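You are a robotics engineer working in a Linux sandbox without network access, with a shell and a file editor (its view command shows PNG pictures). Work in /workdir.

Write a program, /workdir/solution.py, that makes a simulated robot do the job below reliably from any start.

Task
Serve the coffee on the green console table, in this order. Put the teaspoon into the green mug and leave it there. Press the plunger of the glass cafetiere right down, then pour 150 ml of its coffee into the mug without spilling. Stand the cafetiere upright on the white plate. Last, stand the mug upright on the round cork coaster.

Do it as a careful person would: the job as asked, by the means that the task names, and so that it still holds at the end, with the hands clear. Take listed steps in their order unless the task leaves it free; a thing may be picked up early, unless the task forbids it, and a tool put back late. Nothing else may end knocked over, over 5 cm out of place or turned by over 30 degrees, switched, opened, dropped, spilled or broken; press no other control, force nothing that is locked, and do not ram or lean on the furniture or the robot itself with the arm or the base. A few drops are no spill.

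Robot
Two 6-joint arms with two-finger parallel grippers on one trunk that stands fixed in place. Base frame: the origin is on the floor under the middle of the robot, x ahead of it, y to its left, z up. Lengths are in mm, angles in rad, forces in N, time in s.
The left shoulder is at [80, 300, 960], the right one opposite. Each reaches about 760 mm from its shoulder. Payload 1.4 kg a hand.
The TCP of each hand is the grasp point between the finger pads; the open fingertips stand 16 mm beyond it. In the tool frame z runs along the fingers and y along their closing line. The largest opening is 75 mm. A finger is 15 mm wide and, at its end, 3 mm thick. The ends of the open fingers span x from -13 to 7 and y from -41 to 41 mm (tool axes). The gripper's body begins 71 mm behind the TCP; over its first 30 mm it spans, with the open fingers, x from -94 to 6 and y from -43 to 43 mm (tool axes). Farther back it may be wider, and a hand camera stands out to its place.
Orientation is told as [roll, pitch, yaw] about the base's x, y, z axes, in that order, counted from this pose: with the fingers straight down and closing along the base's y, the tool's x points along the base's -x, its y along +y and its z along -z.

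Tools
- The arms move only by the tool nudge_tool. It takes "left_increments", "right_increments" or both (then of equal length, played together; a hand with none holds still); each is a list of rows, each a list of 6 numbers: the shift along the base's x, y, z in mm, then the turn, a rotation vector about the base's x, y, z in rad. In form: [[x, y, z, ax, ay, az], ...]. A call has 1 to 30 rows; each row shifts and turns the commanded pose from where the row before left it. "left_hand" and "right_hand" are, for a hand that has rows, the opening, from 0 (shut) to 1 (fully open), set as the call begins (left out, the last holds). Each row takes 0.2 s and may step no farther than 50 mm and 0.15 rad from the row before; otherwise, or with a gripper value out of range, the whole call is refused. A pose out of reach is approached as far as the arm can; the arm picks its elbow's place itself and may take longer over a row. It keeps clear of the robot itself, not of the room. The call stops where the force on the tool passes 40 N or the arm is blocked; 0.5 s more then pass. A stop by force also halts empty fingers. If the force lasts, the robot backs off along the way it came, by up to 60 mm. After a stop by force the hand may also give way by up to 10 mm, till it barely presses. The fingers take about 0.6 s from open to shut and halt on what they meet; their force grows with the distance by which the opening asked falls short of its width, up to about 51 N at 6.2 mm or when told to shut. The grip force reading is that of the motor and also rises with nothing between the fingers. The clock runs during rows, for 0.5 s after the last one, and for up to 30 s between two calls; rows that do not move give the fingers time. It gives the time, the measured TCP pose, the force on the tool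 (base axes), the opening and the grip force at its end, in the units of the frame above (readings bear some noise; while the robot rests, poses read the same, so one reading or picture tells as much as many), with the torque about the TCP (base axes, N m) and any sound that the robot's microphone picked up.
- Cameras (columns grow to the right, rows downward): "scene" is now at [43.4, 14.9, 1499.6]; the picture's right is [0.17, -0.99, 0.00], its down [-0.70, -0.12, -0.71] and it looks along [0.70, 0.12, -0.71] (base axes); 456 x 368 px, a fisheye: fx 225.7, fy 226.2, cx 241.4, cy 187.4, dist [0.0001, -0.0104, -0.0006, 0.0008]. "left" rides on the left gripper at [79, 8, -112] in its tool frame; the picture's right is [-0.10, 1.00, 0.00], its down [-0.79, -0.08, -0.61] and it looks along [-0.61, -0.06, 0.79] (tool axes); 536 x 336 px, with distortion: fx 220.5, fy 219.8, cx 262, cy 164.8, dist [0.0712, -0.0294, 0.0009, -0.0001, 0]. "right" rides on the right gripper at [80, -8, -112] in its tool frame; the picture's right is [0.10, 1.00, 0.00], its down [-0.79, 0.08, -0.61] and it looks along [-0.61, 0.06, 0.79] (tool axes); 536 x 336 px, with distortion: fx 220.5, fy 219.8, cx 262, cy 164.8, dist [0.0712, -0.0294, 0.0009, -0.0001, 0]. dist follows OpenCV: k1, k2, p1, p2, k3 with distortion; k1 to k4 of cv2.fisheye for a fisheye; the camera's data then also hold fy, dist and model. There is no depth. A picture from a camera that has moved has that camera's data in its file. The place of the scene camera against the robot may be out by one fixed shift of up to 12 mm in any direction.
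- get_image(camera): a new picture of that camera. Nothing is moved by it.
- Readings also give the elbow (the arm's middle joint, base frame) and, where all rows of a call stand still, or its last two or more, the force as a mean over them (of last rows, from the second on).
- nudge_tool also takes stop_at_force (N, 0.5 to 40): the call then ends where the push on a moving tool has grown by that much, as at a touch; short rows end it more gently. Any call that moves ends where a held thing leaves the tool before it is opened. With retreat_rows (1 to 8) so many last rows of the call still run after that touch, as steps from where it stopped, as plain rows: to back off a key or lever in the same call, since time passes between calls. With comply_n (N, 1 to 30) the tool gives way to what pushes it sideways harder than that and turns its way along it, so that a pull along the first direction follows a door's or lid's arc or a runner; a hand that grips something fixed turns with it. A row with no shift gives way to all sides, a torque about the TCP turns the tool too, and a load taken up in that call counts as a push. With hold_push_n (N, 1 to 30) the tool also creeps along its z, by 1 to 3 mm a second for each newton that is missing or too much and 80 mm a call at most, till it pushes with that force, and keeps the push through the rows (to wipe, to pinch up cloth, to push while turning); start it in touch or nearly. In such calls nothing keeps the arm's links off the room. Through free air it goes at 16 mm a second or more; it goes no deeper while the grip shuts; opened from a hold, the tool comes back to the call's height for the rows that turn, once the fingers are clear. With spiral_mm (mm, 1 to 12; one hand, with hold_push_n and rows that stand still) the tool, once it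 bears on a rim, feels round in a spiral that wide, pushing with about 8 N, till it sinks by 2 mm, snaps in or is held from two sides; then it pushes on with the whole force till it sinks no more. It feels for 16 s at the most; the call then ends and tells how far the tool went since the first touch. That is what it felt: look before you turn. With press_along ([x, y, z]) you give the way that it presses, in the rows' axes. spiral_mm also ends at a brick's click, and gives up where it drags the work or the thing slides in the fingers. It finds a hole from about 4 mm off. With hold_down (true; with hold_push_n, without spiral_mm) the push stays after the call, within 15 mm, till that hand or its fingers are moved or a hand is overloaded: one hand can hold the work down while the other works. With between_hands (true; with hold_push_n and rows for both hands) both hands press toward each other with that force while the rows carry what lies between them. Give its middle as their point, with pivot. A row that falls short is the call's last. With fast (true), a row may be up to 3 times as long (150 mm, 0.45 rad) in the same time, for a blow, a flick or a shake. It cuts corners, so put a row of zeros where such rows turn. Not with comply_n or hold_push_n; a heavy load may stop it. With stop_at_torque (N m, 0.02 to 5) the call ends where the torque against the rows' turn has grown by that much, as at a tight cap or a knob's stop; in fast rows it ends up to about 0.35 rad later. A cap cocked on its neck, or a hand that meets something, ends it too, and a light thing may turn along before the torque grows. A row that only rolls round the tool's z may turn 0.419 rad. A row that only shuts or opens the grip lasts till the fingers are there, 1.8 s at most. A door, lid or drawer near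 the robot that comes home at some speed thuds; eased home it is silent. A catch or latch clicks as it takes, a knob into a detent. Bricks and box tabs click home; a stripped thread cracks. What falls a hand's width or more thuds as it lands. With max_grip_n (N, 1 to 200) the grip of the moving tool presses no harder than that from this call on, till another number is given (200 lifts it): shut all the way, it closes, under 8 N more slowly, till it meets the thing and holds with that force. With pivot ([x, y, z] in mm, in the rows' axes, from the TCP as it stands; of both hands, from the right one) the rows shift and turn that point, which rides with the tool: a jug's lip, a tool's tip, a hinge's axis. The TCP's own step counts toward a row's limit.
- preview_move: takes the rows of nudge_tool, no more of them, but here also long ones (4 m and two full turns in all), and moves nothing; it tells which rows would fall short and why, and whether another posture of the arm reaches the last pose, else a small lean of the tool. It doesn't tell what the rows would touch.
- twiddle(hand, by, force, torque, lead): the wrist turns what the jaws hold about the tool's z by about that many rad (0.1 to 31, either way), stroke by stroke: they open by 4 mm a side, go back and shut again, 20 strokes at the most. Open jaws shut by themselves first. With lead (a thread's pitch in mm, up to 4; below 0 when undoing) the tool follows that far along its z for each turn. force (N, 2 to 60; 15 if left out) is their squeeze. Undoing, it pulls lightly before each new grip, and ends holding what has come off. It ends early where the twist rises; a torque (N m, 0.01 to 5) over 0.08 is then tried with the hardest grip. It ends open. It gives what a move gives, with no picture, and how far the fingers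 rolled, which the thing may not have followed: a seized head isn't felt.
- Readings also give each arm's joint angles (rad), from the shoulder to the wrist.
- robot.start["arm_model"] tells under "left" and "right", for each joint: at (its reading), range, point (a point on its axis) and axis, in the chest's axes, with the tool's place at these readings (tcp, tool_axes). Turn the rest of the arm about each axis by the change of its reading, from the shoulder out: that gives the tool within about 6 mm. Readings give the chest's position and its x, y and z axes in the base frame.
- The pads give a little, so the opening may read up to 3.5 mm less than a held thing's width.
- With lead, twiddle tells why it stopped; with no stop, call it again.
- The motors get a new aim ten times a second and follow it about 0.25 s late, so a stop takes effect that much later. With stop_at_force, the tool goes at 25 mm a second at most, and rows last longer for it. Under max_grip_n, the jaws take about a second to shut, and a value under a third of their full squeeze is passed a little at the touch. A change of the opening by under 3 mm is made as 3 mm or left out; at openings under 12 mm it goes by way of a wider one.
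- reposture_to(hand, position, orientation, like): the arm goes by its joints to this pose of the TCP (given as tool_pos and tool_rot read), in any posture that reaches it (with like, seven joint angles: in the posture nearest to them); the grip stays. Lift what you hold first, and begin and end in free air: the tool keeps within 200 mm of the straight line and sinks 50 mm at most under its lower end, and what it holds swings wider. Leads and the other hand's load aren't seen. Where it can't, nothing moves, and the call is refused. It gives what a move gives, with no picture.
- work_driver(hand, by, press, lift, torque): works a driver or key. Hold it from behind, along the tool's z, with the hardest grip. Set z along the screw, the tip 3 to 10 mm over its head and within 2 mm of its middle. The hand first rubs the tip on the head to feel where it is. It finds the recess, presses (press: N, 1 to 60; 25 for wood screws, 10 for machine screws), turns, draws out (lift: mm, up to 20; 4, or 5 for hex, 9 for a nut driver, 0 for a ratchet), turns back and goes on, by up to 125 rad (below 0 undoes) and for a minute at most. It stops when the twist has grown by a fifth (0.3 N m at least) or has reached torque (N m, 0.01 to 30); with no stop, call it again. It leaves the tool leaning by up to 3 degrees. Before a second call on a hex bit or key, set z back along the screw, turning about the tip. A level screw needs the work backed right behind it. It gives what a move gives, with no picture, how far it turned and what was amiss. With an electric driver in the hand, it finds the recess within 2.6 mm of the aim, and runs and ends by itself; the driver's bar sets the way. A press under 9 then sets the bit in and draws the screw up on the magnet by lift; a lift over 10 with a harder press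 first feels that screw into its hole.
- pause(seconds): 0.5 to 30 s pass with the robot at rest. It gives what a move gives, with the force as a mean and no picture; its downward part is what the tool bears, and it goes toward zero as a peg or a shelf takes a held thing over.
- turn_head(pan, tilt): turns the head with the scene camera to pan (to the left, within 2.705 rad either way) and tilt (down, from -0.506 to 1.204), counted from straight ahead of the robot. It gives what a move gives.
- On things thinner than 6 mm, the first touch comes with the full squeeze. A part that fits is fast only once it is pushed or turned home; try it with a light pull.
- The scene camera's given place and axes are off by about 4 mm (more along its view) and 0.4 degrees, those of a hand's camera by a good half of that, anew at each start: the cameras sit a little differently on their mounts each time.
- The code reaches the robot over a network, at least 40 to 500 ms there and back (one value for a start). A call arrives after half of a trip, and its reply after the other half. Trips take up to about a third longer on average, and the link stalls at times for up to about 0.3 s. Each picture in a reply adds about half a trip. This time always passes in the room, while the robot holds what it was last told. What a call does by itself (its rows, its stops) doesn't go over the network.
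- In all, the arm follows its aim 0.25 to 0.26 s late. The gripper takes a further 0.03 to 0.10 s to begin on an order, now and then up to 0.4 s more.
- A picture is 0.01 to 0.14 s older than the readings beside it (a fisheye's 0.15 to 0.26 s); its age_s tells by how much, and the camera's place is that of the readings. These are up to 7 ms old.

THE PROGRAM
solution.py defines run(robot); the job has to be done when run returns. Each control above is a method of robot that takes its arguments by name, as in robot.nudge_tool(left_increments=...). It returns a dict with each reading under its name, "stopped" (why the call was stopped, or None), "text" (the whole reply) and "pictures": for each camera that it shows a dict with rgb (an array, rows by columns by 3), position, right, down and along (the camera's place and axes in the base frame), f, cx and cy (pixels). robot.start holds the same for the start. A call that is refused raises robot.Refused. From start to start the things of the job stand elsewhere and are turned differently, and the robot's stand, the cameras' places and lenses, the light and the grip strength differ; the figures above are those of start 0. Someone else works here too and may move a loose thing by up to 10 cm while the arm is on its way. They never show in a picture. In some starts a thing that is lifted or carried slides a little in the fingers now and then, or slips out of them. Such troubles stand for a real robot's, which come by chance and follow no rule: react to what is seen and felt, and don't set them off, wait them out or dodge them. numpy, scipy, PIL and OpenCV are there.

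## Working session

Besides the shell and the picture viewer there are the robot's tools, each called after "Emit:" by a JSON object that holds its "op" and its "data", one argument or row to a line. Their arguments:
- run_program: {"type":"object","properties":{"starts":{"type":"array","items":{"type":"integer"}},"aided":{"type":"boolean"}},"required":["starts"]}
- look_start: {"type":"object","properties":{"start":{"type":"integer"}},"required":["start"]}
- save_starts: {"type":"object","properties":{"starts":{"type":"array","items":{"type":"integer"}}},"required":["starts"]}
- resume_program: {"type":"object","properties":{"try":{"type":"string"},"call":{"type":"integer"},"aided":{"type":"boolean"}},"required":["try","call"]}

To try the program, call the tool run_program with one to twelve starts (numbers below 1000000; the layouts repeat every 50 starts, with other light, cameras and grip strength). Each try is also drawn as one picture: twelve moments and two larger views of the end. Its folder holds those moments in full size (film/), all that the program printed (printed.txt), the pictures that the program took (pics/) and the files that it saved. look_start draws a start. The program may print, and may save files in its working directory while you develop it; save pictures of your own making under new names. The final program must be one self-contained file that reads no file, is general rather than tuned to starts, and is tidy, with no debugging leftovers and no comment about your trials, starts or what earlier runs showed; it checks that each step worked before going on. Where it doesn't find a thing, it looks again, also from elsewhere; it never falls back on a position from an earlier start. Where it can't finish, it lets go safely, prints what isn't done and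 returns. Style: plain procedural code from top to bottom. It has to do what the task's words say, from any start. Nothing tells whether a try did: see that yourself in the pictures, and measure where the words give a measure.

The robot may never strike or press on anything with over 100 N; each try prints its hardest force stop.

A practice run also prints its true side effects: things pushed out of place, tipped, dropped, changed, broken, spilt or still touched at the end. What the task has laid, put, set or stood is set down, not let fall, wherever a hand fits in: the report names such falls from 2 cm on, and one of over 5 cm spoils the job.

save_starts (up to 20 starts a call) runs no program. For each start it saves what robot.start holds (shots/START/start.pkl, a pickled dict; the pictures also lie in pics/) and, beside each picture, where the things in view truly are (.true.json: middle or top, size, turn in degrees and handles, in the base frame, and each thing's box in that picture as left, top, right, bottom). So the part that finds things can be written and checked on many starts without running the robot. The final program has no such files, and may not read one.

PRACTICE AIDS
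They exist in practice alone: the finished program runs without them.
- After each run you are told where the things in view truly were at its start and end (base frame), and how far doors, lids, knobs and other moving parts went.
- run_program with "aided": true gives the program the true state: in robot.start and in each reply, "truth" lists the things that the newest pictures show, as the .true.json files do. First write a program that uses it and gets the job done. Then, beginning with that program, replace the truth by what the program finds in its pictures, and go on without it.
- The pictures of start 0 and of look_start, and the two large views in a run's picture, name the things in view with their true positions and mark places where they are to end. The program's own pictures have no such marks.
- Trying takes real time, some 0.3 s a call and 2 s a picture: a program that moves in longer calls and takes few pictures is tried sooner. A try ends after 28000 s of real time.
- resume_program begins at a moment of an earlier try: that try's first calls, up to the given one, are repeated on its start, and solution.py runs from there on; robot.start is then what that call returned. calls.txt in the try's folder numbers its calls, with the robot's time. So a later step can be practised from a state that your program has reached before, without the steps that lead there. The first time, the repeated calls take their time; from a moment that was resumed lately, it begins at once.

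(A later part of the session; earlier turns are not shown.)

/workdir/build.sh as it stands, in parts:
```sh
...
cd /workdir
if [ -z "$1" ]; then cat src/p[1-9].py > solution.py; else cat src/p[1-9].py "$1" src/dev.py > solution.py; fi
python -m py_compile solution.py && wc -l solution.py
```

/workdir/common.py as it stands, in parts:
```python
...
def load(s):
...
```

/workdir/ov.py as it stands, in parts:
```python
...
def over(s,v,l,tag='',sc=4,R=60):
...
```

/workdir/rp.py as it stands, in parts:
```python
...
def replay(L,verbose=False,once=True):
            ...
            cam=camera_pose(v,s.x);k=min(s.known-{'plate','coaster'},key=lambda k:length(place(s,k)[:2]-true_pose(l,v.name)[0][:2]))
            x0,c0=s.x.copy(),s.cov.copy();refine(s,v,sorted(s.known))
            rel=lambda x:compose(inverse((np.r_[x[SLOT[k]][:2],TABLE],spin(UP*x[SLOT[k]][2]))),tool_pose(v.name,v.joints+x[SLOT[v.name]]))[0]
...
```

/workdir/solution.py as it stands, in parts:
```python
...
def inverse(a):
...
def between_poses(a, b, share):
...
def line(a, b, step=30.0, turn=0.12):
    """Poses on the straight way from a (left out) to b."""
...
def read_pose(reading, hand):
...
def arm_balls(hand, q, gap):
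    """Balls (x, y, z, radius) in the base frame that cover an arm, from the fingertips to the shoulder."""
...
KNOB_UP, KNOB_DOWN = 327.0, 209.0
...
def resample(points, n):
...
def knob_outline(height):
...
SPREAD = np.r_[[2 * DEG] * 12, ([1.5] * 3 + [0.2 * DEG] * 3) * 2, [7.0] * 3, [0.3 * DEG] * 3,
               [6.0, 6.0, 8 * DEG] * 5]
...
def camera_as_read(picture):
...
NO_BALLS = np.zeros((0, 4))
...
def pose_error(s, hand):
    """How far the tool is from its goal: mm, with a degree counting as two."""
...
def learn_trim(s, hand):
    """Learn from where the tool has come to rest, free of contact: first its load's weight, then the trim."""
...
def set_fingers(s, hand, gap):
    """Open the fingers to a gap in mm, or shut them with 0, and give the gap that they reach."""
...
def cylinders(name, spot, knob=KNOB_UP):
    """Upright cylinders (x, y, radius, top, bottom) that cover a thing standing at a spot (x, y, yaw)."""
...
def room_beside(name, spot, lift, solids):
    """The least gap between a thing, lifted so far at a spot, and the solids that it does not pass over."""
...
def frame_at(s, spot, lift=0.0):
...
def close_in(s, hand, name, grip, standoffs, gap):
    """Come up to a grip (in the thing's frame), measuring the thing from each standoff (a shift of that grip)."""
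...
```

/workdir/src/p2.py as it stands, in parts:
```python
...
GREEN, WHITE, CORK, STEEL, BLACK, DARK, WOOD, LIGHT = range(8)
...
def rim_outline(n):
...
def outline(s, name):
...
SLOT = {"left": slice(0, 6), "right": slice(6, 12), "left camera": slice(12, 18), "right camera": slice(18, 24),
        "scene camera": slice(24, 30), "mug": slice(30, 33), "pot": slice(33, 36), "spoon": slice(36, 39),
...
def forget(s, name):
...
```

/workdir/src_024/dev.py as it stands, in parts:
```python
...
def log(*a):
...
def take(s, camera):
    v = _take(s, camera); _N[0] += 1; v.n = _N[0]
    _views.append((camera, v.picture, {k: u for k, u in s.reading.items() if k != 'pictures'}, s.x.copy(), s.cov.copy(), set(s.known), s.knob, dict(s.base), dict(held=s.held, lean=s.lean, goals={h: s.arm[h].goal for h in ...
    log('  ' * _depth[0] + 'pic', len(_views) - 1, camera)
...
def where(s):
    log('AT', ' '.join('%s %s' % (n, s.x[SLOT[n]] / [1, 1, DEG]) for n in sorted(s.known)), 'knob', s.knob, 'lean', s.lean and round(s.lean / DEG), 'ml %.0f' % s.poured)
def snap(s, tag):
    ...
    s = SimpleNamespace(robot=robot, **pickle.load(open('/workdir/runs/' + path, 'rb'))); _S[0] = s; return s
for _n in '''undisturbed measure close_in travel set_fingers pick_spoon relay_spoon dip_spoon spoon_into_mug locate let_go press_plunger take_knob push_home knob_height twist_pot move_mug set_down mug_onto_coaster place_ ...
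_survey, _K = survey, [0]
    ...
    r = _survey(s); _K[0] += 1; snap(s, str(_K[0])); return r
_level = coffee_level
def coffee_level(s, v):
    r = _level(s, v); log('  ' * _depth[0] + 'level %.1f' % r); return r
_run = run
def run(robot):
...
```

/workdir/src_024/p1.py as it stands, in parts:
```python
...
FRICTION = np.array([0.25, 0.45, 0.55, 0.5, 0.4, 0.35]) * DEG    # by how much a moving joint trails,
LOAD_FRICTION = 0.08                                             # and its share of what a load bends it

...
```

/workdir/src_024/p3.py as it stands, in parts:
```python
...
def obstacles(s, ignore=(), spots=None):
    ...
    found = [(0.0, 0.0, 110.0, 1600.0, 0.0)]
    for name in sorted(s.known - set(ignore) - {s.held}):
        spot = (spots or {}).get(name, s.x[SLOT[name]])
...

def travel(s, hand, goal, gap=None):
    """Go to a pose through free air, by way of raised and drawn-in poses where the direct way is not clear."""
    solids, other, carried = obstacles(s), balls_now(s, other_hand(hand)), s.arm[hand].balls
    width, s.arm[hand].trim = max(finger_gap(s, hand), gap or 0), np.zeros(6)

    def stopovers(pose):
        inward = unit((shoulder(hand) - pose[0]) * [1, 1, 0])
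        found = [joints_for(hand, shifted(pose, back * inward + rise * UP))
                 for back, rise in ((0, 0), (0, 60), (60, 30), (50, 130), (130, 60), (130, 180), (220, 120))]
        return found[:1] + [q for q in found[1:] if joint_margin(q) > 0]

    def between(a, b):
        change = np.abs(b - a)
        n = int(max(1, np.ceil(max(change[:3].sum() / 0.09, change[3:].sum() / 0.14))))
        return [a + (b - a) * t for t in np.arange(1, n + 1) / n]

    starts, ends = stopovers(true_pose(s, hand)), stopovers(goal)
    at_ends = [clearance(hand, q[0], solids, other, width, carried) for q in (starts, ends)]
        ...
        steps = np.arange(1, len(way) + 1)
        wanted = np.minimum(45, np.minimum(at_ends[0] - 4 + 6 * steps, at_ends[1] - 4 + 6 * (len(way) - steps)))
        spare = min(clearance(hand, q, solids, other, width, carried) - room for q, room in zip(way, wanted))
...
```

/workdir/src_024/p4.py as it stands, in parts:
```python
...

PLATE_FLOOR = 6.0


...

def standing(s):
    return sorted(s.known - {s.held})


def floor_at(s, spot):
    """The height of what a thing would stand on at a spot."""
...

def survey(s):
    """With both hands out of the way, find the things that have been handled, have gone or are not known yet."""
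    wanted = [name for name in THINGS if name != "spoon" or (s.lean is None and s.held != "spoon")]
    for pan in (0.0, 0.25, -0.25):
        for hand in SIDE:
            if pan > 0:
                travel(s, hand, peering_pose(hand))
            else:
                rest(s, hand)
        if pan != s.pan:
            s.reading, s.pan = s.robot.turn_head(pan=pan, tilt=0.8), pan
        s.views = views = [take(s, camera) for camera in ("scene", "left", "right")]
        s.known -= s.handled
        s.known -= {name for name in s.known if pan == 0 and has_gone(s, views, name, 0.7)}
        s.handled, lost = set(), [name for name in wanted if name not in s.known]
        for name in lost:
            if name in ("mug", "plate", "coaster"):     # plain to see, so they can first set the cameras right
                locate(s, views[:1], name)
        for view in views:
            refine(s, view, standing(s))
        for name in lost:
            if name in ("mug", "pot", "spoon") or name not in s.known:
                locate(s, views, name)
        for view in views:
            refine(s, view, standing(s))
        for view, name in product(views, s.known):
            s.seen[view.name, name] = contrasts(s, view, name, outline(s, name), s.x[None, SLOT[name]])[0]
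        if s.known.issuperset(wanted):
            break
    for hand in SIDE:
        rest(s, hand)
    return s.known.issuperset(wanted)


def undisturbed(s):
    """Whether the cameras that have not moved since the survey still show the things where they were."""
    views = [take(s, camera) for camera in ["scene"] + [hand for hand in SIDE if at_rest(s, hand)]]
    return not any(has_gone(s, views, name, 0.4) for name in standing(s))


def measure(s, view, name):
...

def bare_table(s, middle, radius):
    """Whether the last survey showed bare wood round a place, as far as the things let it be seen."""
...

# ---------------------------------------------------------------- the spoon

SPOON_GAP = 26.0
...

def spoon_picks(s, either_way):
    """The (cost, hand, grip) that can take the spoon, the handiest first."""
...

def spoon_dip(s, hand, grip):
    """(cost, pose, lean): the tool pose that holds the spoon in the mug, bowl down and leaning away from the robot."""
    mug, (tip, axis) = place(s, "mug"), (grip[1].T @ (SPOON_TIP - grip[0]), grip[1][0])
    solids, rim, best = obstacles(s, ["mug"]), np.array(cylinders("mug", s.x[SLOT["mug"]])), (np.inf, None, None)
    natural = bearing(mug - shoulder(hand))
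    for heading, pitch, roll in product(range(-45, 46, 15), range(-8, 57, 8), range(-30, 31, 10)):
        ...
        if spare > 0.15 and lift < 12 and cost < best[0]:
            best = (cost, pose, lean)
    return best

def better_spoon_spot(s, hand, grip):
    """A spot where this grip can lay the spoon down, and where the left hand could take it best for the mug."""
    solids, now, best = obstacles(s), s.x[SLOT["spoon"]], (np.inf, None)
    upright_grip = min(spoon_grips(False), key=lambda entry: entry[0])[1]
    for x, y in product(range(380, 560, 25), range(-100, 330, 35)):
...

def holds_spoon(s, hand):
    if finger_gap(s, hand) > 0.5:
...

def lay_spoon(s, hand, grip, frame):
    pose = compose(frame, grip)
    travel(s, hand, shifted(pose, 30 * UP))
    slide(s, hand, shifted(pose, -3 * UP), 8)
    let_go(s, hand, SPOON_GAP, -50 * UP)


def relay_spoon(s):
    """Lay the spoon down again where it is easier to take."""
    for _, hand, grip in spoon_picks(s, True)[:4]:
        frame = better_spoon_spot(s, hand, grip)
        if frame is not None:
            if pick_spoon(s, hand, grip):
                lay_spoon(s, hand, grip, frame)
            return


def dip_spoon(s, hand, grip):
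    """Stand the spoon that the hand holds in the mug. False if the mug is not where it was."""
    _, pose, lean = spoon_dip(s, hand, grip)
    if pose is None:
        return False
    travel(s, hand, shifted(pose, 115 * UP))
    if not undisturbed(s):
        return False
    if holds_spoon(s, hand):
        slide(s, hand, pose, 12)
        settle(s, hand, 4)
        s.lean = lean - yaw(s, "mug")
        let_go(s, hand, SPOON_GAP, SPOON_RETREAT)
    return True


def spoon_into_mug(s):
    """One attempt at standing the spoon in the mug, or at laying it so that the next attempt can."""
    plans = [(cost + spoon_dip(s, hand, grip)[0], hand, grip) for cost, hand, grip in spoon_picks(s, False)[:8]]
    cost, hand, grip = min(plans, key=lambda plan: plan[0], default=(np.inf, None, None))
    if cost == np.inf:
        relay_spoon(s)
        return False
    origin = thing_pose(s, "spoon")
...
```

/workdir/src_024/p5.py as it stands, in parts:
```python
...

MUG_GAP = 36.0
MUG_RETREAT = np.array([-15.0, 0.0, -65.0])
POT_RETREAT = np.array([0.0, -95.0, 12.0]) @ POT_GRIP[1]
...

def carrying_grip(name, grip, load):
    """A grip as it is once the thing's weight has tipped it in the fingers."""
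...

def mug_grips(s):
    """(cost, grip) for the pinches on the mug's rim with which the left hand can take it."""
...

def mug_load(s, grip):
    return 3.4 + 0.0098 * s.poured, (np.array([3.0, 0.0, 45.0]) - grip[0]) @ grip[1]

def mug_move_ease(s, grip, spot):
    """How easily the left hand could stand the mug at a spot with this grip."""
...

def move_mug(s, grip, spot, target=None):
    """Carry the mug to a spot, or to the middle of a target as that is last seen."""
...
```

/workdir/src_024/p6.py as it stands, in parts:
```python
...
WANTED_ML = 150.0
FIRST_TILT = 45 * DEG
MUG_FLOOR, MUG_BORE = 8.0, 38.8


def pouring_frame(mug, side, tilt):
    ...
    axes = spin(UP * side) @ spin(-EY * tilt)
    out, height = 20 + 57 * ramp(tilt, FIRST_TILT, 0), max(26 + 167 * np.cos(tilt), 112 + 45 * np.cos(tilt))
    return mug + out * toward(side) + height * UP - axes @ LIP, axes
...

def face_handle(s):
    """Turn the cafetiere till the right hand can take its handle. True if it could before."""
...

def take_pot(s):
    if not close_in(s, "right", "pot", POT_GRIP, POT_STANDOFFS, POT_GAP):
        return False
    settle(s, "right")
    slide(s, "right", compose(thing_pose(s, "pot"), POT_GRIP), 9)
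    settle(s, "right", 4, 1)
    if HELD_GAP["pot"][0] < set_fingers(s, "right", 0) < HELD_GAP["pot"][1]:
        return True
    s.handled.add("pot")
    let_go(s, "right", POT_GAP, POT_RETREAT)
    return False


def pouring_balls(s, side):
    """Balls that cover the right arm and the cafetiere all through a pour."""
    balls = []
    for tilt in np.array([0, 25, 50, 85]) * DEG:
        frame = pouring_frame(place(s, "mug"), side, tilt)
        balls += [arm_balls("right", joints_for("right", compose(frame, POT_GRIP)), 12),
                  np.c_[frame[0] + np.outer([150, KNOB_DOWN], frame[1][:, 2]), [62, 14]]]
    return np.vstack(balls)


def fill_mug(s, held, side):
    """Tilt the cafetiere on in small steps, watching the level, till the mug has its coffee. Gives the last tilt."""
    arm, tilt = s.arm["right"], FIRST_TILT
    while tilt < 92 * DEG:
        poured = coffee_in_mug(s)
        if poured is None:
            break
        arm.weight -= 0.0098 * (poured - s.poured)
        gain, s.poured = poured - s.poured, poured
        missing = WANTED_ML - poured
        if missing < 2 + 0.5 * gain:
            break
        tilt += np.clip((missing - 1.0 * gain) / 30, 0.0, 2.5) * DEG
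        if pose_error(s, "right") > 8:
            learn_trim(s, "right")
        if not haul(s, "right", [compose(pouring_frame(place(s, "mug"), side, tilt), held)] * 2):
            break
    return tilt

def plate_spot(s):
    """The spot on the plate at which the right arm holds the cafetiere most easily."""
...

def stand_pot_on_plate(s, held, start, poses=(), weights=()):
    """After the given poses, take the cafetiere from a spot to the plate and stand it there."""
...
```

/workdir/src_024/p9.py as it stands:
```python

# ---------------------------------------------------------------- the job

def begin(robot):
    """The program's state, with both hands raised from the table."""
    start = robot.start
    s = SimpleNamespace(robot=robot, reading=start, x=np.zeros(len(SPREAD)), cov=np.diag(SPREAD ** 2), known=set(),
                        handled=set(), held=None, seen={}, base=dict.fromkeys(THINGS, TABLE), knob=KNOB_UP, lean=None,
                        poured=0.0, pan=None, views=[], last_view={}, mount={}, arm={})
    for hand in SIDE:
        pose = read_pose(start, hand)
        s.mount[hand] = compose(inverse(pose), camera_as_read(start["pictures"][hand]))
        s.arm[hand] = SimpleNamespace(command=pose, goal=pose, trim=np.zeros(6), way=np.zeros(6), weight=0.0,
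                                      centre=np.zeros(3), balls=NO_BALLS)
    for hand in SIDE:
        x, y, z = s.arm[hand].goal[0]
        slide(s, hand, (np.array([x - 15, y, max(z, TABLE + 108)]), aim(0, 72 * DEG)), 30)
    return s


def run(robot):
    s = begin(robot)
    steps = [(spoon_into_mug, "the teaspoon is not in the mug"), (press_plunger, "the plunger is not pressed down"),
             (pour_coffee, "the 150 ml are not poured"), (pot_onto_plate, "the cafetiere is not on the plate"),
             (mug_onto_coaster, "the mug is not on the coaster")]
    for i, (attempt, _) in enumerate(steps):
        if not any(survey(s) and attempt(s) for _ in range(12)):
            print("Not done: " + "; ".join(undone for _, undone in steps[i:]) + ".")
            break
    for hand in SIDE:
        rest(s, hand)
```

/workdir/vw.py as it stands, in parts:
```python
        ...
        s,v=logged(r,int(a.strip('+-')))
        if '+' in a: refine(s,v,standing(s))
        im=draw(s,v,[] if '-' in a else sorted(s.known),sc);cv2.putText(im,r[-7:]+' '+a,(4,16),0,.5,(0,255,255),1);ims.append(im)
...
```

```bash
cd /workdir && python - <<'E'
import re
def sub(f,a,b,n=1):
    t=open(f).read();assert t.count(a)>=1,(f,a[:60]);assert n!=1 or t.count(a)==1,(f,a[:60],t.count(a));open(f,'w').write(t.replace(a,b))
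def between(f,a,b,new):
    t=open(f).read();i=t.index(a);j=t.index(b,i) if b else len(t);open(f,'w').write(t[:i]+new+t[j:])
sub('src/p1.py','LOAD_FRICTION = 0.08 ','LOAD_FRICTION = 0.04 ')

# ---- travel
between('src/p3.py','def travel(','    def between(a, b):','''def travel(s, hand, goal, gap=None):
    """Go to a pose through free air, by way of raised and drawn-in poses where the direct way is not clear."""
    solids, other, carried = obstacles(s), balls_now(s, other_hand(hand)), s.arm[hand].balls
    start, width, s.arm[hand].trim = true_pose(s, hand), max(finger_gap(s, hand), gap or 0), np.zeros(6)
    ample, nearest = (25, min(start[0][0], goal[0][0]) - 20) if len(carried) else (45, 0)   # a load stays over the table

    def stopovers(pose):
        inward = unit((shoulder(hand) - pose[0]) * [1, 1, 0])
        poses = [shifted(pose, back * inward + rise * UP)
                 for back, rise in ((0, 0), (0, 60), (60, 30), (0, 130), (50, 130), (130, 60), (130, 180), (220, 120))]
        found = [joints_for(hand, pose) for pose in poses if pose[0][0] > nearest]
        return found[:1] + [q for q in found[1:] if joint_margin(q) > 0]

''')
sub('src/p3.py','stopovers(true_pose(s, hand)), stopovers(goal)','stopovers(start), stopovers(goal)')
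sub('src/p3.py','wanted = np.minimum(45,','wanted = np.minimum(ample,')

# ---- looking
between('src/p4.py','def survey(s):','def bare_table(','''def survey(s):
    """With both hands out of the way, find the things that have been handled, have gone or are not known yet."""
    wanted = [name for name in THINGS if name != "spoon" or s.lean is None]
    for pan in (0.0, 0.25, -0.25):
        for hand in SIDE:
            if pan > 0:
                travel(s, hand, peering_pose(hand))
            else:
                rest(s, hand)
        if pan != s.pan:
            s.reading, s.pan = s.robot.turn_head(pan=pan, tilt=0.8), pan
        s.views = views = [take(s, camera) for camera in CAMERAS]
        s.known -= s.handled
        s.known -= {name for name in s.known if pan == 0 and has_gone(s, views, name, 0.7)}
        s.handled, lost = set(), [name for name in wanted if name not in s.known]
        for name in lost:
            if name in ("mug", "plate", "coaster"):     # plain to see, so they can first set the cameras right
                locate(s, views[:1], name)
        cov = s.cov
        for view in views:
            refine(s, view, standing(s))
        s.cov = cov                                     # the same pictures are used again, and count once
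        for name in lost:
            if name in ("mug", "pot", "spoon") or name not in s.known:
                locate(s, views, name)
        for view in views + s.first_views:
            refine(s, view, standing(s))
        s.first_views = []
        for view, name in product(views, s.known):
            s.seen[view.name, name] = contrasts(s, view, name, outline(s, name), s.x[None, SLOT[name]])[0]
        if s.known.issuperset(wanted):
            break
    for hand in SIDE:
        rest(s, hand)
    return s.known.issuperset(THINGS[:4])


def undisturbed(s):
    """Whether the cameras that have not moved since the survey still show the things where they were."""
    views = [take(s, camera) for camera in CAMERAS if camera == "scene" or at_rest(s, camera)]
    return not any(has_gone(s, views, name, 0.4) for name in standing(s))


def has_moved(s, name):
    """Whether a thing clearly shows better somewhere near its place than there; if so, that becomes its place."""
    views, old = [take(s, camera) for camera in CAMERAS], s.x[SLOT[name]].copy()
    new = search(s, views, name, old, (115, 115))
    before, now = scores(s, views, name, outline(s, name), np.array([old, new]))
    if length((new - old)[:2]) < 15 or now < before + 3 or support(s, views, name, new) < ENOUGH_SUPPORT[name]:
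        return False
    s.x[SLOT[name]] = new
    forget(s, name)
    return True


def measure(s, view, name):
    """Set the estimate by a close picture of a thing. False if that does not show it where it was."""
    before = s.x, s.cov
    for joints, strictness in ((0.4 * DEG, 1.0), (1.8 * DEG, 1.4)):
        doubt(s, view.name, [joints] * 6)
        doubt(s, name, [2.5, 2.5, 3 * DEG])
        refine(s, view, standing(s))
        if support(s, [view], name, s.x[SLOT[name]]) > strictness * ENOUGH_SUPPORT[name]:
            return True
        s.x, s.cov = before
    s.handled.add(name)
    return False


''')
sub('src/p4.py','PLATE_FLOOR = 6.0\n','CAMERAS = ("scene", "left", "right")\nPLATE_FLOOR = 6.0\n')
sub('src/p4.py','# ---------------------------------------------------------------- the spoon\n','''# ---------------------------------------------------------------- looking into the mug

MUG_FLOOR, MUG_BORE = 8.0, 38.8


def peeping_pose(s, best_sight, other=None):
    """A pose in which the left hand, rolled on its side, has its camera look into the mug along about this bearing."""
    mug, solids, best = place(s, "mug"), obstacles(s), (-np.inf, None)
    for sight, out, pitch in product(np.arange(-70, 21, 10) * DEG, (125, 145, 170), np.array([36, 24, 12]) * DEG):
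        axes = aim(sight - 31 * DEG, pitch, -np.pi / 2)
        pose = mug - out * toward(sight) + (65 + 1.6 * out) * UP - axes @ s.mount["left"][0], axes
        merit = 3 * ease("left", [pose], solids, 0, 30, other=other) - abs(sight - best_sight) - out / 100 + 2 * pitch
        if merit > best[0]:
            best = (merit, pose)
    return best[1]


def mug_in_view(s, view):
    """The mug's origin as its rim shows in a close picture; None if that does not show."""
    shift, strength = find_part(s, view, "mug", rim_outline(48), thing_pose(s, "mug"), 4.0)
    return place(s, "mug") + shift if strength > 0.33 else None


def light_in_mug(s, view, mug, points):
    """The brightness at points in or over the mug (from its origin); NaN where its wall hides them."""
    camera = camera_pose(view, s.x)
    eye = camera[0] - mug
    at_rim = points + (eye - points) * np.maximum(100 - points[..., 2:], 0) / (eye[2] - points[..., 2:])
    shows = (points[..., 2] > 100) | (length(at_rim[..., :2]) < 38)
    return np.where(shows, sample(view, LIGHT, project(view, camera, mug + points)), np.nan)


def spoon_lean(s, view, mug):
    """The bearing at which the spoon's stem, a pale or dark streak, rests on the rim; None if there is no such streak."""
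    leans, skews = np.arange(-180, 180, 3) * DEG, np.arange(-60, 61, 12) * DEG
    top, foot = (38 * toward(leans) + 103 * UP)[:, None, None], (-26 * toward(leans[:, None] + skews) + 10 * UP)[:, :, None]
    points = foot + (top - foot) * np.linspace(0.5, 1.17, 24)[:, None]
    across = np.cross(unit(top - foot), unit(camera_pose(view, s.x)[0] - mug - points))
    light = np.stack([light_in_mug(s, view, mug, points + d * unit(across)) for d in (-7.5, -2, 0, 2, 7.5)])
    stem, beside = light[1:4].mean(0), light[[0, 4]]
    streak = np.clip(np.maximum(stem - beside.max(0), beside.min(0) - stem), -0.1, 0.3) * length(across)
    score = np.nan_to_num(streak).mean(2).max(1)
    return leans[np.argmax(score)] if score.max() > 0.13 else None


def coffee_in_mug(s, view, mug):
    """The ml in the mug, by the height at which its far inner wall turns from dark to pale."""
    heights = np.arange(MUG_FLOOR - 4, 85, 0.5)
    spokes = toward(bearing(mug - camera_pose(view, s.x)[0]) + np.linspace(-45, 45, 31) * DEG)
    light = np.ma.masked_invalid(light_in_mug(s, view, mug, MUG_BORE * spokes + heights[:, None, None] * UP))
    rises, shade = light[12:] - light[:-12], np.ma.median(light, 1).filled(0)
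    rise = np.ma.median(rises, 1).filled(0) * (rises.count(1) > 10)
    peak = np.argmax(rise * (shade[:-12] < shade[-1] - 0.6))
    if rise[peak] < 0.3:
        return 0.0
    near = np.maximum(rise - 0.7 * rise[peak], 0) * (np.abs(np.arange(len(rise)) - peak) < 10)
    return np.pi * MUG_BORE ** 2 * (near @ heights[6:-6] / near.sum() - MUG_FLOOR) / 1000


def peep(s, sight, other=None):
    """Look into the mug and note how full it is and how the spoon leans. Whether the mug shows."""
    if travel(s, "left", peeping_pose(s, sight, other), 0):
        return False
    view = take(s, "left")
    mug = mug_in_view(s, view) if measure(s, view, "mug") else None
    if mug is None:
        return False
    lean, s.poured = spoon_lean(s, view, mug), coffee_in_mug(s, view, mug)
    if lean is not None:
        s.lean = lean - yaw(s, "mug")
    return True


# ---------------------------------------------------------------- the spoon
''')
between('src/p4.py','def spoon_picks(','def spoon_dip(','''def pinch_ease(hand, frame, grip, solids):
    return ease(hand, [compose(frame, shifted(grip, shift)) for shift in (0 * UP, spoon_standoff(grip))], solids, SPOON_GAP)


def spoon_picks(s, either_way):
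    """The (cost, hand, grip) that can take the spoon, the handiest first."""
    solids, frame, found = obstacles(s), thing_pose(s, "spoon"), []
    for hand, (awkwardness, grip) in product(SIDE, spoon_grips(either_way)):
        spare = pinch_ease(hand, frame, grip, solids)
        if spare > 0.15:
            found.append((awkwardness + 1 - spare, hand, grip))
    return sorted(found, key=lambda pick: pick[0])


''')
between('src/p4.py','def better_spoon_spot(','def holds_spoon(','''def best_relay(s, picks):
    """(hand, grip, frame): by which of these picks and where to lay the spoon, so that it is easy to take for the mug."""
    solids, now, spots = obstacles(s), s.x[SLOT["spoon"]], []
    plain_grip = min(spoon_grips(False), key=lambda entry: entry[0])[1]
    dippers = [hand for hand in SIDE if spoon_dip(s, hand, plain_grip)[0] < np.inf] or list(SIDE)
    for x, y, angle in product(range(390, 600, 30), range(-300, 331, 35), np.arange(-180, 180, 20) * DEG):
        frame = (np.array([x, y, TABLE]), spin(UP * angle))
        along = frame[0] + np.outer([10, -30, -70, -110], frame[1][:, 0])
        if room_around(np.c_[along, [40] * 4], solids) > 0:
            outlook = max(pinch_ease(hand, frame, plain_grip, solids) for hand in dippers)
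            spots.append((length(frame[0][:2] - now[:2]) / 300 + abs(wrap(angle - now[2])) / 5 - 2 * outlook, frame, along))
    best = (np.inf, None, None, None)
    for cost, frame, along in sorted(spots, key=lambda entry: entry[0]):
        if picks and cost + picks[0][0] < best[0] and all(bare_table(s, point - 20 * EX, 40) for point in along):
            for own, hand, grip in picks[:60]:
                if cost + own < best[0] and pinch_ease(hand, frame, grip, solids) > 0.3:
                    best = (cost + own, hand, grip, frame)
    return best[1:]


''')
between('src/p4.py','def lay_spoon(',None,'''def lay_spoon(s, hand, grip, frame):
    pose = compose(frame, grip)
    travel(s, hand, shifted(pose, 30 * UP))
    if holds_spoon(s, hand):
        slide(s, hand, shifted(pose, -3 * UP), 8)
        let_go(s, hand, SPOON_GAP, -50 * UP)


def dip_spoon(s, hand, grip):
    """Stand the spoon that the hand holds in the mug; if the hand cannot get there, lay the spoon down again."""
    for _ in range(3):
        pose = spoon_dip(s, hand, grip)[1]
        if pose is None:
            break
        stopped = travel(s, hand, shifted(pose, 115 * UP))
        if not holds_spoon(s, hand):
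            return
        if not (has_moved(s, "mug") or stopped):
            slide(s, hand, pose, 12)
            settle(s, hand, 4)
            let_go(s, hand, SPOON_GAP, SPOON_RETREAT)
            return
    lay_spoon(s, hand, grip, best_relay(s, [(0.0, hand, grip)])[2] or thing_pose(s, "spoon"))


def spoon_into_mug(s):
    """One attempt at standing the spoon in the mug, or at laying it so that the next attempt can."""
    if "spoon" in s.known:
        plans = [(cost + spoon_dip(s, hand, grip)[0], hand, grip) for cost, hand, grip in spoon_picks(s, False)[:8]]
        cost, hand, grip = min(plans, key=lambda plan: plan[0], default=(np.inf, None, None))
        if cost == np.inf:
            hand, grip, frame = best_relay(s, spoon_picks(s, True))
            if hand and pick_spoon(s, hand, grip):
                lay_spoon(s, hand, grip, frame)
            return False
        if not pick_spoon(s, hand, grip):
            return False
        dip_spoon(s, hand, grip)
        rest(s, "right")
    return any(peep(s, sight) and s.lean is not None for sight in (-20 * DEG, -60 * DEG))
''')
sub('src/p4.py','''"""(cost, pose, lean): the tool pose that holds the spoon in the mug, bowl down and leaning away from the robot."""''','''"""(cost, pose): the tool pose that holds the spoon in the mug, bowl down and leaning away from the robot."""''')
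sub('src/p4.py','(np.inf, None, None)\n    natural','(np.inf, None)\n    natural')
sub('src/p4.py','best = (cost, pose, lean)','best = (cost, pose)')
sub('src/p4.py','''def standing(s):
    return sorted(s.known - {s.held})


''','')
for f in ('src/p4.py',): sub(f,'standing(s)','sorted(s.known)',0)
sub('src/p3.py','sorted(s.known - set(ignore) - {s.held})','sorted(s.known - set(ignore))')
E
grep -n "standing\|s.held" src/p[1-9].py
```

```text
src/p3.py:80:    """Upright cylinders (x, y, radius, top, bottom) that cover a thing standing at a spot (x, y, yaw)."""
src/p4.py:156:    s.handled |= {s.held} - {None}
src/p4.py:157:    s.held, arm.balls = None, NO_BALLS
src/p4.py:329:    s.held, s.arm[hand].balls = "spoon", np.c_[(along - grip[0]) @ grip[1], [8, 10, 10, 22]]
src/p4.py:359:    """One attempt at standing the spoon in the mug, or at laying it so that the next attempt can."""
src/p5.py:176:    return not stopped and HELD_GAP[s.held][0] < finger_gap(s, hand) < HELD_GAP[s.held][1]
src/p5.py:181:    s.held, s.arm[hand].centre, held = name, load[1], carrying_grip(name, grip, load)
src/p5.py:196:    down, standing_pose = line(arm.goal, compose(frame, held), 7), compose(frame, grip)
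src/p5.py:198:    poses = down + [between_poses(down[-1], standing_pose, t) for t in shares]
src/p5.py:200:    s.x[SLOT[s.held]], s.base[s.held] = spot, frame[0][2]
src/p5.py:251:    """One attempt at standing the mug on the coaster, unless it stands there."""
src/p6.py:25:    """(cost, side) of the best way to pour into the mug, were it standing at this spot."""
src/p6.py:220:    """One attempt at standing the cafetiere on the plate, unless it stands there."""
```

```bash
cd /workdir && cat > ed.py <<'E'
def sub(f,a,b,n=1):
    t=open(f).read();assert t.count(a)>=1,(f,a[:60]);assert n!=1 or t.count(a)==1,(f,a[:60],t.count(a));open(f,'w').write(t.replace(a,b))
def between(f,a,b,new):
    t=open(f).read();i=t.index(a);j=t.index(b,i) if b else len(t);open(f,'w').write(t[:i]+new+t[j:])
E
python - <<'E'
from ed import *
between('src/p5.py','def carrying_grip(','def mug_grips(','''def hold(s, hand, name, grip, load):
    """Note that a hand has gripped a thing, whose load (weight and centre) will tip it a little in the fingers."""
    arm, torque = s.arm[hand], load[0] * np.cross(UP, grip[1] @ load[1]) / 1000
    s.held, arm.grip, (arm.load, arm.centre) = name, (grip[0], spin(-DROOP[name] * torque) @ grip[1]), load


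def still_holds(s, hand):
    return HELD_GAP[s.held][0] < finger_gap(s, hand) < HELD_GAP[s.held][1]


def held_frame(s, hand):
    return compose(true_pose(s, hand), inverse(s.arm[hand].grip))


def haul(s, hand, frames):
    """Lead the held thing through frames, taking up its weight first. False if the arm was stopped or has lost it."""
    if not still_holds(s, hand):
        return False
    arm, weights = s.arm[hand], None
    poses = [compose(frame, arm.grip) for frame in frames]
    if not arm.weight:
        poses = [between_poses(arm.goal, poses[0], share) for share in (0.1, 0.25, 0.45, 0.7)] + poses
        weights = arm.load * np.minimum(np.arange(1, len(poses) + 1) / 4, 1)
    stopped = follow(s, hand, poses, weights)
    origin, axes = held_frame(s, hand)
    s.x[SLOT[s.held]], s.base[s.held] = np.r_[origin[:2], bearing(axes[:, 1]) - np.pi / 2], origin[2]
    return not stopped and still_holds(s, hand)


def low_way(s, hand, start, end, lift):
    """The frames of the roomiest way to take the held thing from spot to spot, just above the table."""
    solids, other, best = obstacles(s, [s.held]), balls_now(s, other_hand(hand)), (-np.inf, None)
    end = np.r_[end[:2], start[2] + wrap(end[2] - start[2])]
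    aside = np.cross(UP, unit((end - start) * [1, 1, 0]))
    for offset, share in product((0, 40, -40, 90, -90, 150, -150), (0.5, 0.2, 0.8)):
        via = start + share * (end - start) + offset * aside
        if offset and (via[0] > max(start[0], end[0]) + 20 or not bare_table(s, via, 35)):
            continue
        spots = resample(np.array([start, via, end]) * [1, 1, 150], 13) / [1, 1, 150]
        frames = [(np.r_[spot[:2], TABLE + lift], spin(UP * spot[2])) for spot in spots]
        rooms = np.array([min(room_beside(s.held, spot, lift - 10, solids),
                              room_around(other - [0, 0, lift, 0], np.array(cylinders(s.held, spot, s.knob))),
                              25 * ease(hand, [compose(frame, s.arm[hand].grip)], solids, 12, 25, other=other))
                          for spot, frame in zip(spots, frames)])
        room = np.min(rooms - np.minimum(20, np.minimum(rooms[0], rooms[-1])))
        if room > best[0]:
            best = (room, frames)
        if room > -2:
            break
    return best[1]


def carry(s, hand, start, end, lift, first=()):
    """Take the held thing, after any first frames, from one spot to just above another. Whether it got there."""
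    if not haul(s, hand, list(first) + low_way(s, hand, start, end, lift)):
        return False
    settle(s, hand, 3)
    return still_holds(s, hand)


def set_down(s, hand, grip, spot):
    """Lower the held thing onto a spot and let that take its weight over."""
    arm, frame = s.arm[hand], frame_at(s, spot)
    down, standing = line(arm.goal, compose(frame, arm.grip), 7), compose(frame, (arm.grip[0], grip[1]))
    shares = np.array([0.2, 0.4, 0.6, 0.8, 1.0, 1.0])
    poses = down + [between_poses(down[-1], standing, share) for share in shares]
    follow(s, hand, poses, [arm.weight] * len(down) + list(arm.weight * (1 - shares)))
    s.x[SLOT[s.held]], s.base[s.held] = spot, frame[0][2]


''')
between('src/p5.py','def mug_load(','def mug_move_ease(','')
between('src/p5.py','def move_mug(',None,'''def lift_mug(s, grip):
    """Take the mug by its rim and lift it a little. Whether the left hand has it."""
    if not close_in(s, "left", "mug", grip, [grip[1] @ MUG_RETREAT + 15 * UP], MUG_GAP):
        return False
    origin, axes = frame = thing_pose(s, "mug")
    slide(s, "left", compose(frame, shifted(grip, -25 * grip[1][:, 2])), 15)
    settle(s, "left", 3.5)
    slide(s, "left", compose(frame, grip), 9)
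    set_fingers(s, "left", 0)
    hold(s, "left", "mug", grip, (3.4 + 0.0098 * s.poured, (np.array([3.0, 0.0, 45.0]) - grip[0]) @ grip[1]))
    if haul(s, "left", [(np.r_[origin[:2], TABLE + MUG_LIFT], axes)]):
        settle(s, "left", 5, 1)
        return True
    let_go(s, "left", MUG_GAP, MUG_RETREAT)
    return False


def move_mug(s, grip, spot):
    if lift_mug(s, grip):
        if carry(s, "left", s.x[SLOT["mug"]], spot, MUG_LIFT):
            set_down(s, "left", grip, spot)
        let_go(s, "left", MUG_GAP, MUG_RETREAT)


def coaster_spot(s, grip):
    """(cost, spot) for standing the mug on the coaster with this grip."""
    spots = {turn: np.r_[place(s, "coaster")[:2], yaw(s, "mug") + turn] for turn in np.arange(-90, 91, 15) * DEG}
    return min(((4 * (1 - mug_move_ease(s, grip, spot)) + 0.1 * abs(turn), spot) for turn, spot in spots.items()),
               key=lambda plan: plan[0])


def mug_onto_coaster(s):
    """One attempt at standing the mug on the coaster, unless it stands there."""
    if length(place(s, "coaster")[:2] - place(s, "mug")[:2]) < 12:
        return True
    plans = [(cost + coaster_spot(s, grip)[0], grip) for cost, grip in mug_grips(s)]
    grip = min(plans, key=lambda plan: plan[0], default=(np.inf, None))[1]
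    if grip and lift_mug(s, grip):
        for _ in range(3):
            spot = coaster_spot(s, grip)[1]
            if not carry(s, "left", s.x[SLOT["mug"]], spot, MUG_LIFT):
                break
            if not has_moved(s, "coaster"):
                set_down(s, "left", grip, spot)
                break
        let_go(s, "left", MUG_GAP, MUG_RETREAT)
    return False
''')
sub('src/p5.py','MUG_GAP = 36.0\n','MUG_GAP, MUG_LIFT = 36.0, 20.0\n')

sub('src/p6.py','FIRST_TILT = 45 * DEG\nMUG_FLOOR, MUG_BORE = 8.0, 38.8\n','FIRST_TILT, LAST_TILT = 45 * DEG, 92 * DEG\nPOT_LIFT, PLATE_LIFT = 26.0, 42.0\n')
sub('src/p6.py','max(26 + 167 * np.cos(tilt)','max(POT_LIFT + 167 * np.cos(tilt)')
between('src/p6.py','def peeping_pose(','def face_handle(','')
between('src/p6.py','def take_pot(','def plate_spot(','''def take_pot(s):
    """Grip the cafetiere's handle. Whether the right hand has it."""
    if not close_in(s, "right", "pot", POT_GRIP, POT_STANDOFFS, POT_GAP):
        return False
    settle(s, "right")
    slide(s, "right", compose(thing_pose(s, "pot"), POT_GRIP), 9)
    settle(s, "right", 4, 1)
    set_fingers(s, "right", 0)
    hold(s, "right", "pot", POT_GRIP, (POT_LOAD[0] - 0.0098 * s.poured, POT_LOAD[1]))
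    if still_holds(s, "right"):
        return True
    let_go(s, "right", POT_GAP, POT_RETREAT)
    return False


def tilting(s, side, start, end):
    """The cafetiere's frames from one tilt (left out) to another, over the mug."""
    tilts = np.linspace(start, end, max(4, int(abs(end - start) / (4.5 * DEG))) + 1)[1:]
    return [pouring_frame(place(s, "mug"), side, tilt) for tilt in tilts]


def pouring_spot(s, side):
    return np.r_[pouring_frame(place(s, "mug"), side, 0)[0][:2], side]


def way_to_mug(s, side):
    return low_way(s, "right", s.x[SLOT["pot"]], pouring_spot(s, side), POT_LIFT) + tilting(s, side, 0, FIRST_TILT)


def pouring_balls(s, side):
    """Balls that cover the right arm and the cafetiere on their way to the mug and all through the pour."""
    balls = []
    for frame in (way_to_mug(s, side) + tilting(s, side, FIRST_TILT, LAST_TILT))[::3]:
        balls += [arm_balls("right", joints_for("right", compose(frame, POT_GRIP)), 12),
                  np.c_[frame[0] + np.outer([150, KNOB_DOWN], frame[1][:, 2]), [62, 14]]]
    return np.vstack(balls)


def watch_pour(s):
    """Note how full the mug is and how the cafetiere has slid in the fingers. False if either does not show."""
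    arm, view = s.arm["right"], take(s, "left")
    mug, frame = mug_in_view(s, view), held_frame(s, "right")
    if mug is None:
        return False
    poured = coffee_in_mug(s, view, mug)
    arm.weight, s.poured = arm.weight - 0.0098 * (poured - s.poured), poured
    slid, strength = find_part(s, view, "knob", knob_outline(KNOB_DOWN, 16), shifted(frame, mug - place(s, "mug")), 10.0)
    if strength > 0.3 and length(slid) > 6:
        arm.grip = shifted(arm.grip, -0.5 * slid @ frame[1])
    return strength > 0.25


def pour_on(s, side, tilt):
    """Tilt the cafetiere on from this tilt, in ever smaller steps, till the mug has its coffee. Gives the last tilt."""
    before = [s.poured] * 2
    while tilt < LAST_TILT and (watch_pour(s) or watch_pour(s)):
        missing, gain = WANTED_ML - s.poured, max(0.0, (s.poured - before[-2]) / 2)
        before.append(s.poured)
        if missing < 0.5 + 0.3 * gain:
            break
        if pose_error(s, "right") > 9:
            learn_trim(s, "right")
        start, tilt = tilt, tilt + np.clip((missing - gain) / 60, 0.12, 1.3) * DEG
        if not haul(s, "right", tilting(s, side, start, tilt)):
            break
    return tilt


def fill_mug(s, side):
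    """Pour, hold back and read the level once it is calm; top up if that is short. Gives the last tilt."""
    tilt = FIRST_TILT
    for _ in range(3):
        tilt = pour_on(s, side, tilt)
        back = max(FIRST_TILT, tilt - 14 * DEG)
        haul(s, "right", tilting(s, side, tilt, back))
        s.reading = s.robot.pause(seconds=2.5)
        if not watch_pour(s) or s.poured > WANTED_ML - 6 or tilt >= LAST_TILT:
            return back
        tilt -= 0.5 * DEG
        haul(s, "right", tilting(s, side, back, tilt - 4 * DEG) + tilting(s, side, tilt - 4 * DEG, tilt))
    return tilt


''')
between('src/p6.py','def stand_pot_on_plate(',None,'''def stand_pot_on_plate(s, start, first=()):
    """After any first frames, take the held cafetiere from a spot to the plate and stand it there."""
    for _ in range(3):
        spot = plate_spot(s)
        if not carry(s, "right", start, spot, PLATE_LIFT, first):
            break
        if not has_moved(s, "plate"):
            set_down(s, "right", POT_GRIP, spot)
            break
        start, first = spot, ()
    let_go(s, "right", POT_GAP, POT_RETREAT)


def pour_coffee(s):
    """One attempt at the pour or at what it needs first; the cafetiere goes on to the plate in the same grip."""
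    if not (place_mug(s) and face_handle(s) and take_pot(s)):
        return False
    side = best_pour(s, s.x[SLOT["mug"]])[1]
    if side is not None and peep(s, -20 * DEG, pouring_balls(s, side)):
        side = best_pour(s, s.x[SLOT["mug"]])[1]
        if side is not None and haul(s, "right", way_to_mug(s, side)):
            settle(s, "right", 4, 2)
            back = tilting(s, side, fill_mug(s, side), 0)
            rises = np.linspace(0, PLATE_LIFT - POT_LIFT, len(back))
            stand_pot_on_plate(s, pouring_spot(s, side), [shifted(frame, rise * UP) for frame, rise in zip(back, rises)])
            return s.poured > WANTED_ML - 10
    let_go(s, "right", POT_GAP, POT_RETREAT)
    return False


def pot_onto_plate(s):
    """One attempt at standing the cafetiere on the plate, unless it stands there."""
    if length(place(s, "plate")[:2] - place(s, "pot")[:2]) < 18:
        return True
    if face_handle(s) and take_pot(s):
        stand_pot_on_plate(s, s.x[SLOT["pot"]].copy())
    return False
''')
open('src/p9.py','w').write('''

# ---------------------------------------------------------------- the job

def begin(robot):
    """The program's state, with both hands raised from the table."""
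    start = robot.start
    s = SimpleNamespace(robot=robot, reading=start, x=np.zeros(len(SPREAD)), cov=np.diag(SPREAD ** 2), known=set(),
                        handled=set(), held=None, seen={}, base=dict.fromkeys(THINGS, TABLE), knob=KNOB_UP, lean=None,
                        poured=0.0, pan=None, views=[], first_views=[], mount={}, arm={})
    for hand in SIDE:
        pose = read_pose(start, hand)
        s.mount[hand] = compose(inverse(pose), camera_as_read(start["pictures"][hand]))
        s.arm[hand] = SimpleNamespace(command=pose, goal=pose, trim=np.zeros(6), way=np.zeros(6), weight=0.0, load=0.0,
                                      centre=np.zeros(3), grip=None, balls=NO_BALLS)
    for hand in SIDE:
        x, y, z = s.arm[hand].goal[0]
        slide(s, hand, (np.array([x - 15, y, max(z, TABLE + 108)]), aim(0, 72 * DEG)), 30)
    s.first_views = [take(s, hand) for hand in SIDE]
    return s


def serve(s):
    """The last step's attempt: it ends only when one look shows the cafetiere and the mug in their places."""
    return pot_onto_plate(s) and mug_onto_coaster(s)


def achieve(s, attempt, tries):
    """Look at the table and make an attempt, again and again till it tells that its step is done."""
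    for _ in range(tries):
        if not (survey(s) or survey(s)):
            return False
        if attempt(s):
            return True
    return False


def run(robot):
    s = begin(robot)
    steps = [(spoon_into_mug, 8, "the teaspoon is not in the mug"), (press_plunger, 6, "the plunger is not pressed down"),
             (pour_coffee, 14, "the 150 ml are not poured"), (pot_onto_plate, 8, "the cafetiere is not on the plate"),
             (serve, 8, "the mug is not on the coaster")]
    for i, (attempt, tries, _) in enumerate(steps):
        if not achieve(s, attempt, tries):
            print("Not done: " + "; ".join(step[2] for step in steps[i:]) + ".")
            break
    for hand in SIDE:
        rest(s, hand)
''')
sub('src/dev.py',"mug_onto_coaster place_mug coffee_in_mug take_pot fill_mug","mug_onto_coaster place_mug has_moved lift_mug peep pour_on take_pot fill_mug")
between('src/dev.py','_level = coffee_level','_run = run','''_ml, _part, _lean = coffee_in_mug, find_part, spoon_lean
def coffee_in_mug(s, v, m):
    r = _ml(s, v, m); log('  ' * _depth[0] + 'ML %.0f' % r, 'tilt %.1f' % (np.arccos(held_frame(s, 'right')[1][2, 2]) / DEG) if s.held else ''); return r
def find_part(s, v, n, *a):
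    r = _part(s, v, n, *a); log('  ' * _depth[0] + 'part', n, r[0], '%.2f' % r[1]); return r
def spoon_lean(s, v, m):
    r = _lean(s, v, m); log('  ' * _depth[0] + 'LEAN', r and round(r / DEG)); return r
''')
sub('src/dev.py',"dict(held=s.held, lean=s.lean,","dict(held=s.held, lean=s.lean, arm=pickle.loads(pickle.dumps(s.arm)),")
sub('vw.py','refine(s,v,standing(s))','refine(s,v,sorted(s.known))')
E
./build.sh src/x0.py && python -m pyflakes solution.py 2>/dev/null | head; grep -n "s.x\[SLOT\[[^]]*\]\] *=\|s.x\[SLOT\[[^]]*\]\]," src/p[1-9].py | head -30
```

```text
1725 solution.py
src/p4.py:32:        s.x[SLOT[name]], s.base[name] = spot, floor_at(s, spot) if name in BODY else TABLE
src/p4.py:104:    s.x[SLOT[name]] = new
src/p4.py:292:    solids, now, spots = obstacles(s), s.x[SLOT["spoon"]], []
src/p5.py:170:    s.x[SLOT[s.held]], s.base[s.held] = np.r_[origin[:2], bearing(axes[:, 1]) - np.pi / 2], origin[2]
src/p5.py:212:    s.x[SLOT[s.held]], s.base[s.held] = spot, frame[0][2]
src/p5.py:257:        if carry(s, "left", s.x[SLOT["mug"]], spot, MUG_LIFT):
src/p5.py:278:            if not carry(s, "left", s.x[SLOT["mug"]], spot, MUG_LIFT):
src/p6.py:103:    return low_way(s, "right", s.x[SLOT["pot"]], pouring_spot(s, side), POT_LIFT) + tilting(s, side, 0, FIRST_TILT)
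```

```bash
cd /workdir && cat > t8.py <<'E'
exec(open('/workdir/vw.py').read().split('\nif __name__')[0])
def balls_now(s,h): return RESTING_ARM[h]
for i in range(50):
    s=layout(i);o='%d'%i;t0=time.time()
    for k in range(4):
        plans = [(cost + spoon_dip(s, hand, grip)[0], hand, grip) for cost, hand, grip in spoon_picks(s, False)[:8]]
        cost, hand, grip = min(plans, key=lambda plan: plan[0], default=(np.inf, None, None))
        if cost<np.inf: o+=' direct %s %.1f'%(hand,cost);break
        hand,grip,fr=best_relay(s,spoon_picks(s,True))
        if not hand: o+=' STUCK';break
        o+=' %s -%s-> %s'%((s.x[SLOT['spoon']]/[1,1,DEG]).round(),hand,np.r_[fr[0][:2],bearing(fr[1][:,0])/DEG].round());s.x[SLOT['spoon']]=np.r_[fr[0][:2],bearing(fr[1][:,0])]
    if '->' in o or 'STUCK' in o or cost>1.5: print(o,'%.0fs'%(time.time()-t0),flush=True)
E
cat > t9.py <<'E'
exec(open('/workdir/vw.py').read().split('\nif __name__')[0])
for run in ('023_start5','024_start2'):
    V,mount=pickle.load(open(f'runs/{run}/views.pkl','rb'))
    for i in range(len(V)-2):
        if [V[i+k][0] for k in range(3)]==['scene','left','right']:
            s,_=logged(run,i)
            if min(s.reading[h+'_finger_gap'] for h in SIDE)>=0 and max(s.base['mug'],s.base['pot'])>TABLE+12:
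                name='plate' if s.base['pot']>TABLE+12 else 'coaster'
                W={V[i+k][0]:logged(run,i+k)[1] for k in range(3)};take=lambda s,c:W[c];x0=s.x.copy();o=''
                for d in ((0,0),(4,-4),(25,0),(0,-30),(-50,50),(70,70),(0,100)):
                    s.x=x0.copy();s.x[SLOT[name]][:2]+=d;r=has_moved(s,name);o+=' %s:%d/%.0f'%(d,r,length((s.x-x0)[SLOT[name]][:2]))
                print(run,i,name,'sup %.2f'%support(s,list(W.values()),name,x0[SLOT[name]]),o,flush=True)
V,mount=pickle.load(open('runs/024_start40/views.pkl','rb'))
for i in range(20,len(V)):
    s,v=logged('024_start40',i)
    if v.name=='right' and not at_rest(s,'right'):
        x0=s.x.copy();r=measure(s,v,'pot');print(i,r,'%.2f'%support(s,[v],'pot',s.x[SLOT['pot']]),s.x[6:12]/DEG,(s.x-x0)[33:36])
        if i>62:break
E
export OMP_NUM_THREADS=1 OPENBLAS_NUM_THREADS=1; (python t8.py > v/t8.txt 2>&1 &) ; python t9.py; sleep 100; cat v/t8.txt
```

```text
023_start5 22 coaster sup 0.79  (0, 0):0/0 (4, -4):0/6 (25, 0):1/3 (0, -30):1/3 (-50, 50):1/3 (70, 70):1/3 (0, 100):1/3
023_start5 53 plate sup 0.66  (0, 0):0/0 (4, -4):0/6 (25, 0):1/2 (0, -30):1/2 (-50, 50):1/2 (70, 70):1/2 (0, 100):1/2
023_start5 65 coaster sup 0.45  (0, 0):0/0 (4, -4):0/6 (25, 0):1/2 (0, -30):1/2 (-50, 50):1/2 (70, 70):1/2 (0, 100):1/2
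024_start2 40 coaster sup 0.35  (0, 0):0/0 (4, -4):0/6 (25, 0):1/6 (0, -30):1/6 (-50, 50):1/6 (70, 70):1/6 (0, 100):1/6
024_start2 86 plate sup 0.67  (0, 0):0/0 (4, -4):0/6 (25, 0):1/2 (0, -30):1/2 (-50, 50):1/2 (70, 70):1/2 (0, 100):1/2
024_start2 98 coaster sup 0.19  (0, 0):0/0 (4, -4):0/6 (25, 0):0/25 (0, -30):0/30 (-50, 50):0/71 (70, 70):0/99 (0, 100):0/100
42 True 0.52 [-0.8   0.46  0.64  1.7  -0.5  -1.37] [-2.33 -1.35 -0.05]
48 True 0.52 [-0.69  0.33  0.75  1.65 -0.5  -1.33] [-2.12 -0.7  -0.05]
54 True 0.52 [-0.71  0.3   0.78  1.66 -0.52 -1.33] [-2.25 -0.84 -0.04]
60 True 0.51 [-0.7   0.26  0.8   1.65 -0.51 -1.35] [-2.06 -0.27 -0.04]
66 True 0.52 [-0.74  0.32  0.76  1.61 -0.57 -1.37] [-2.09 -0.24 -0.04]
1 direct right 3.0 0s
2 [523. -68.  48.] -right-> [480. -55. 100.] direct right 1.3 1s
5 direct left 3.1 0s
10 [ 347.  107. -180.] -left-> [ 390.  190. -140.] direct left 0.1 1s
11 direct right 3.4 0s
13 direct right 7.7 0s
14 direct left 2.6 0s
16 direct left 1.7 0s
19 direct right 3.1 0s
22 direct left 1.6 0s
24 direct left 2.7 0s
25 direct left 2.6 0s
26 direct right 3.7 0s
32 direct left 2.6 0s
33 direct left 4.3 0s
41 [507.  35. -10.] -left-> [480.  85. -80.] direct left 1.6 1s
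43 STUCK 1s
44 [588. 191.  17.] -left-> [ 480.   85. -100.] direct left 0.9 1s
```

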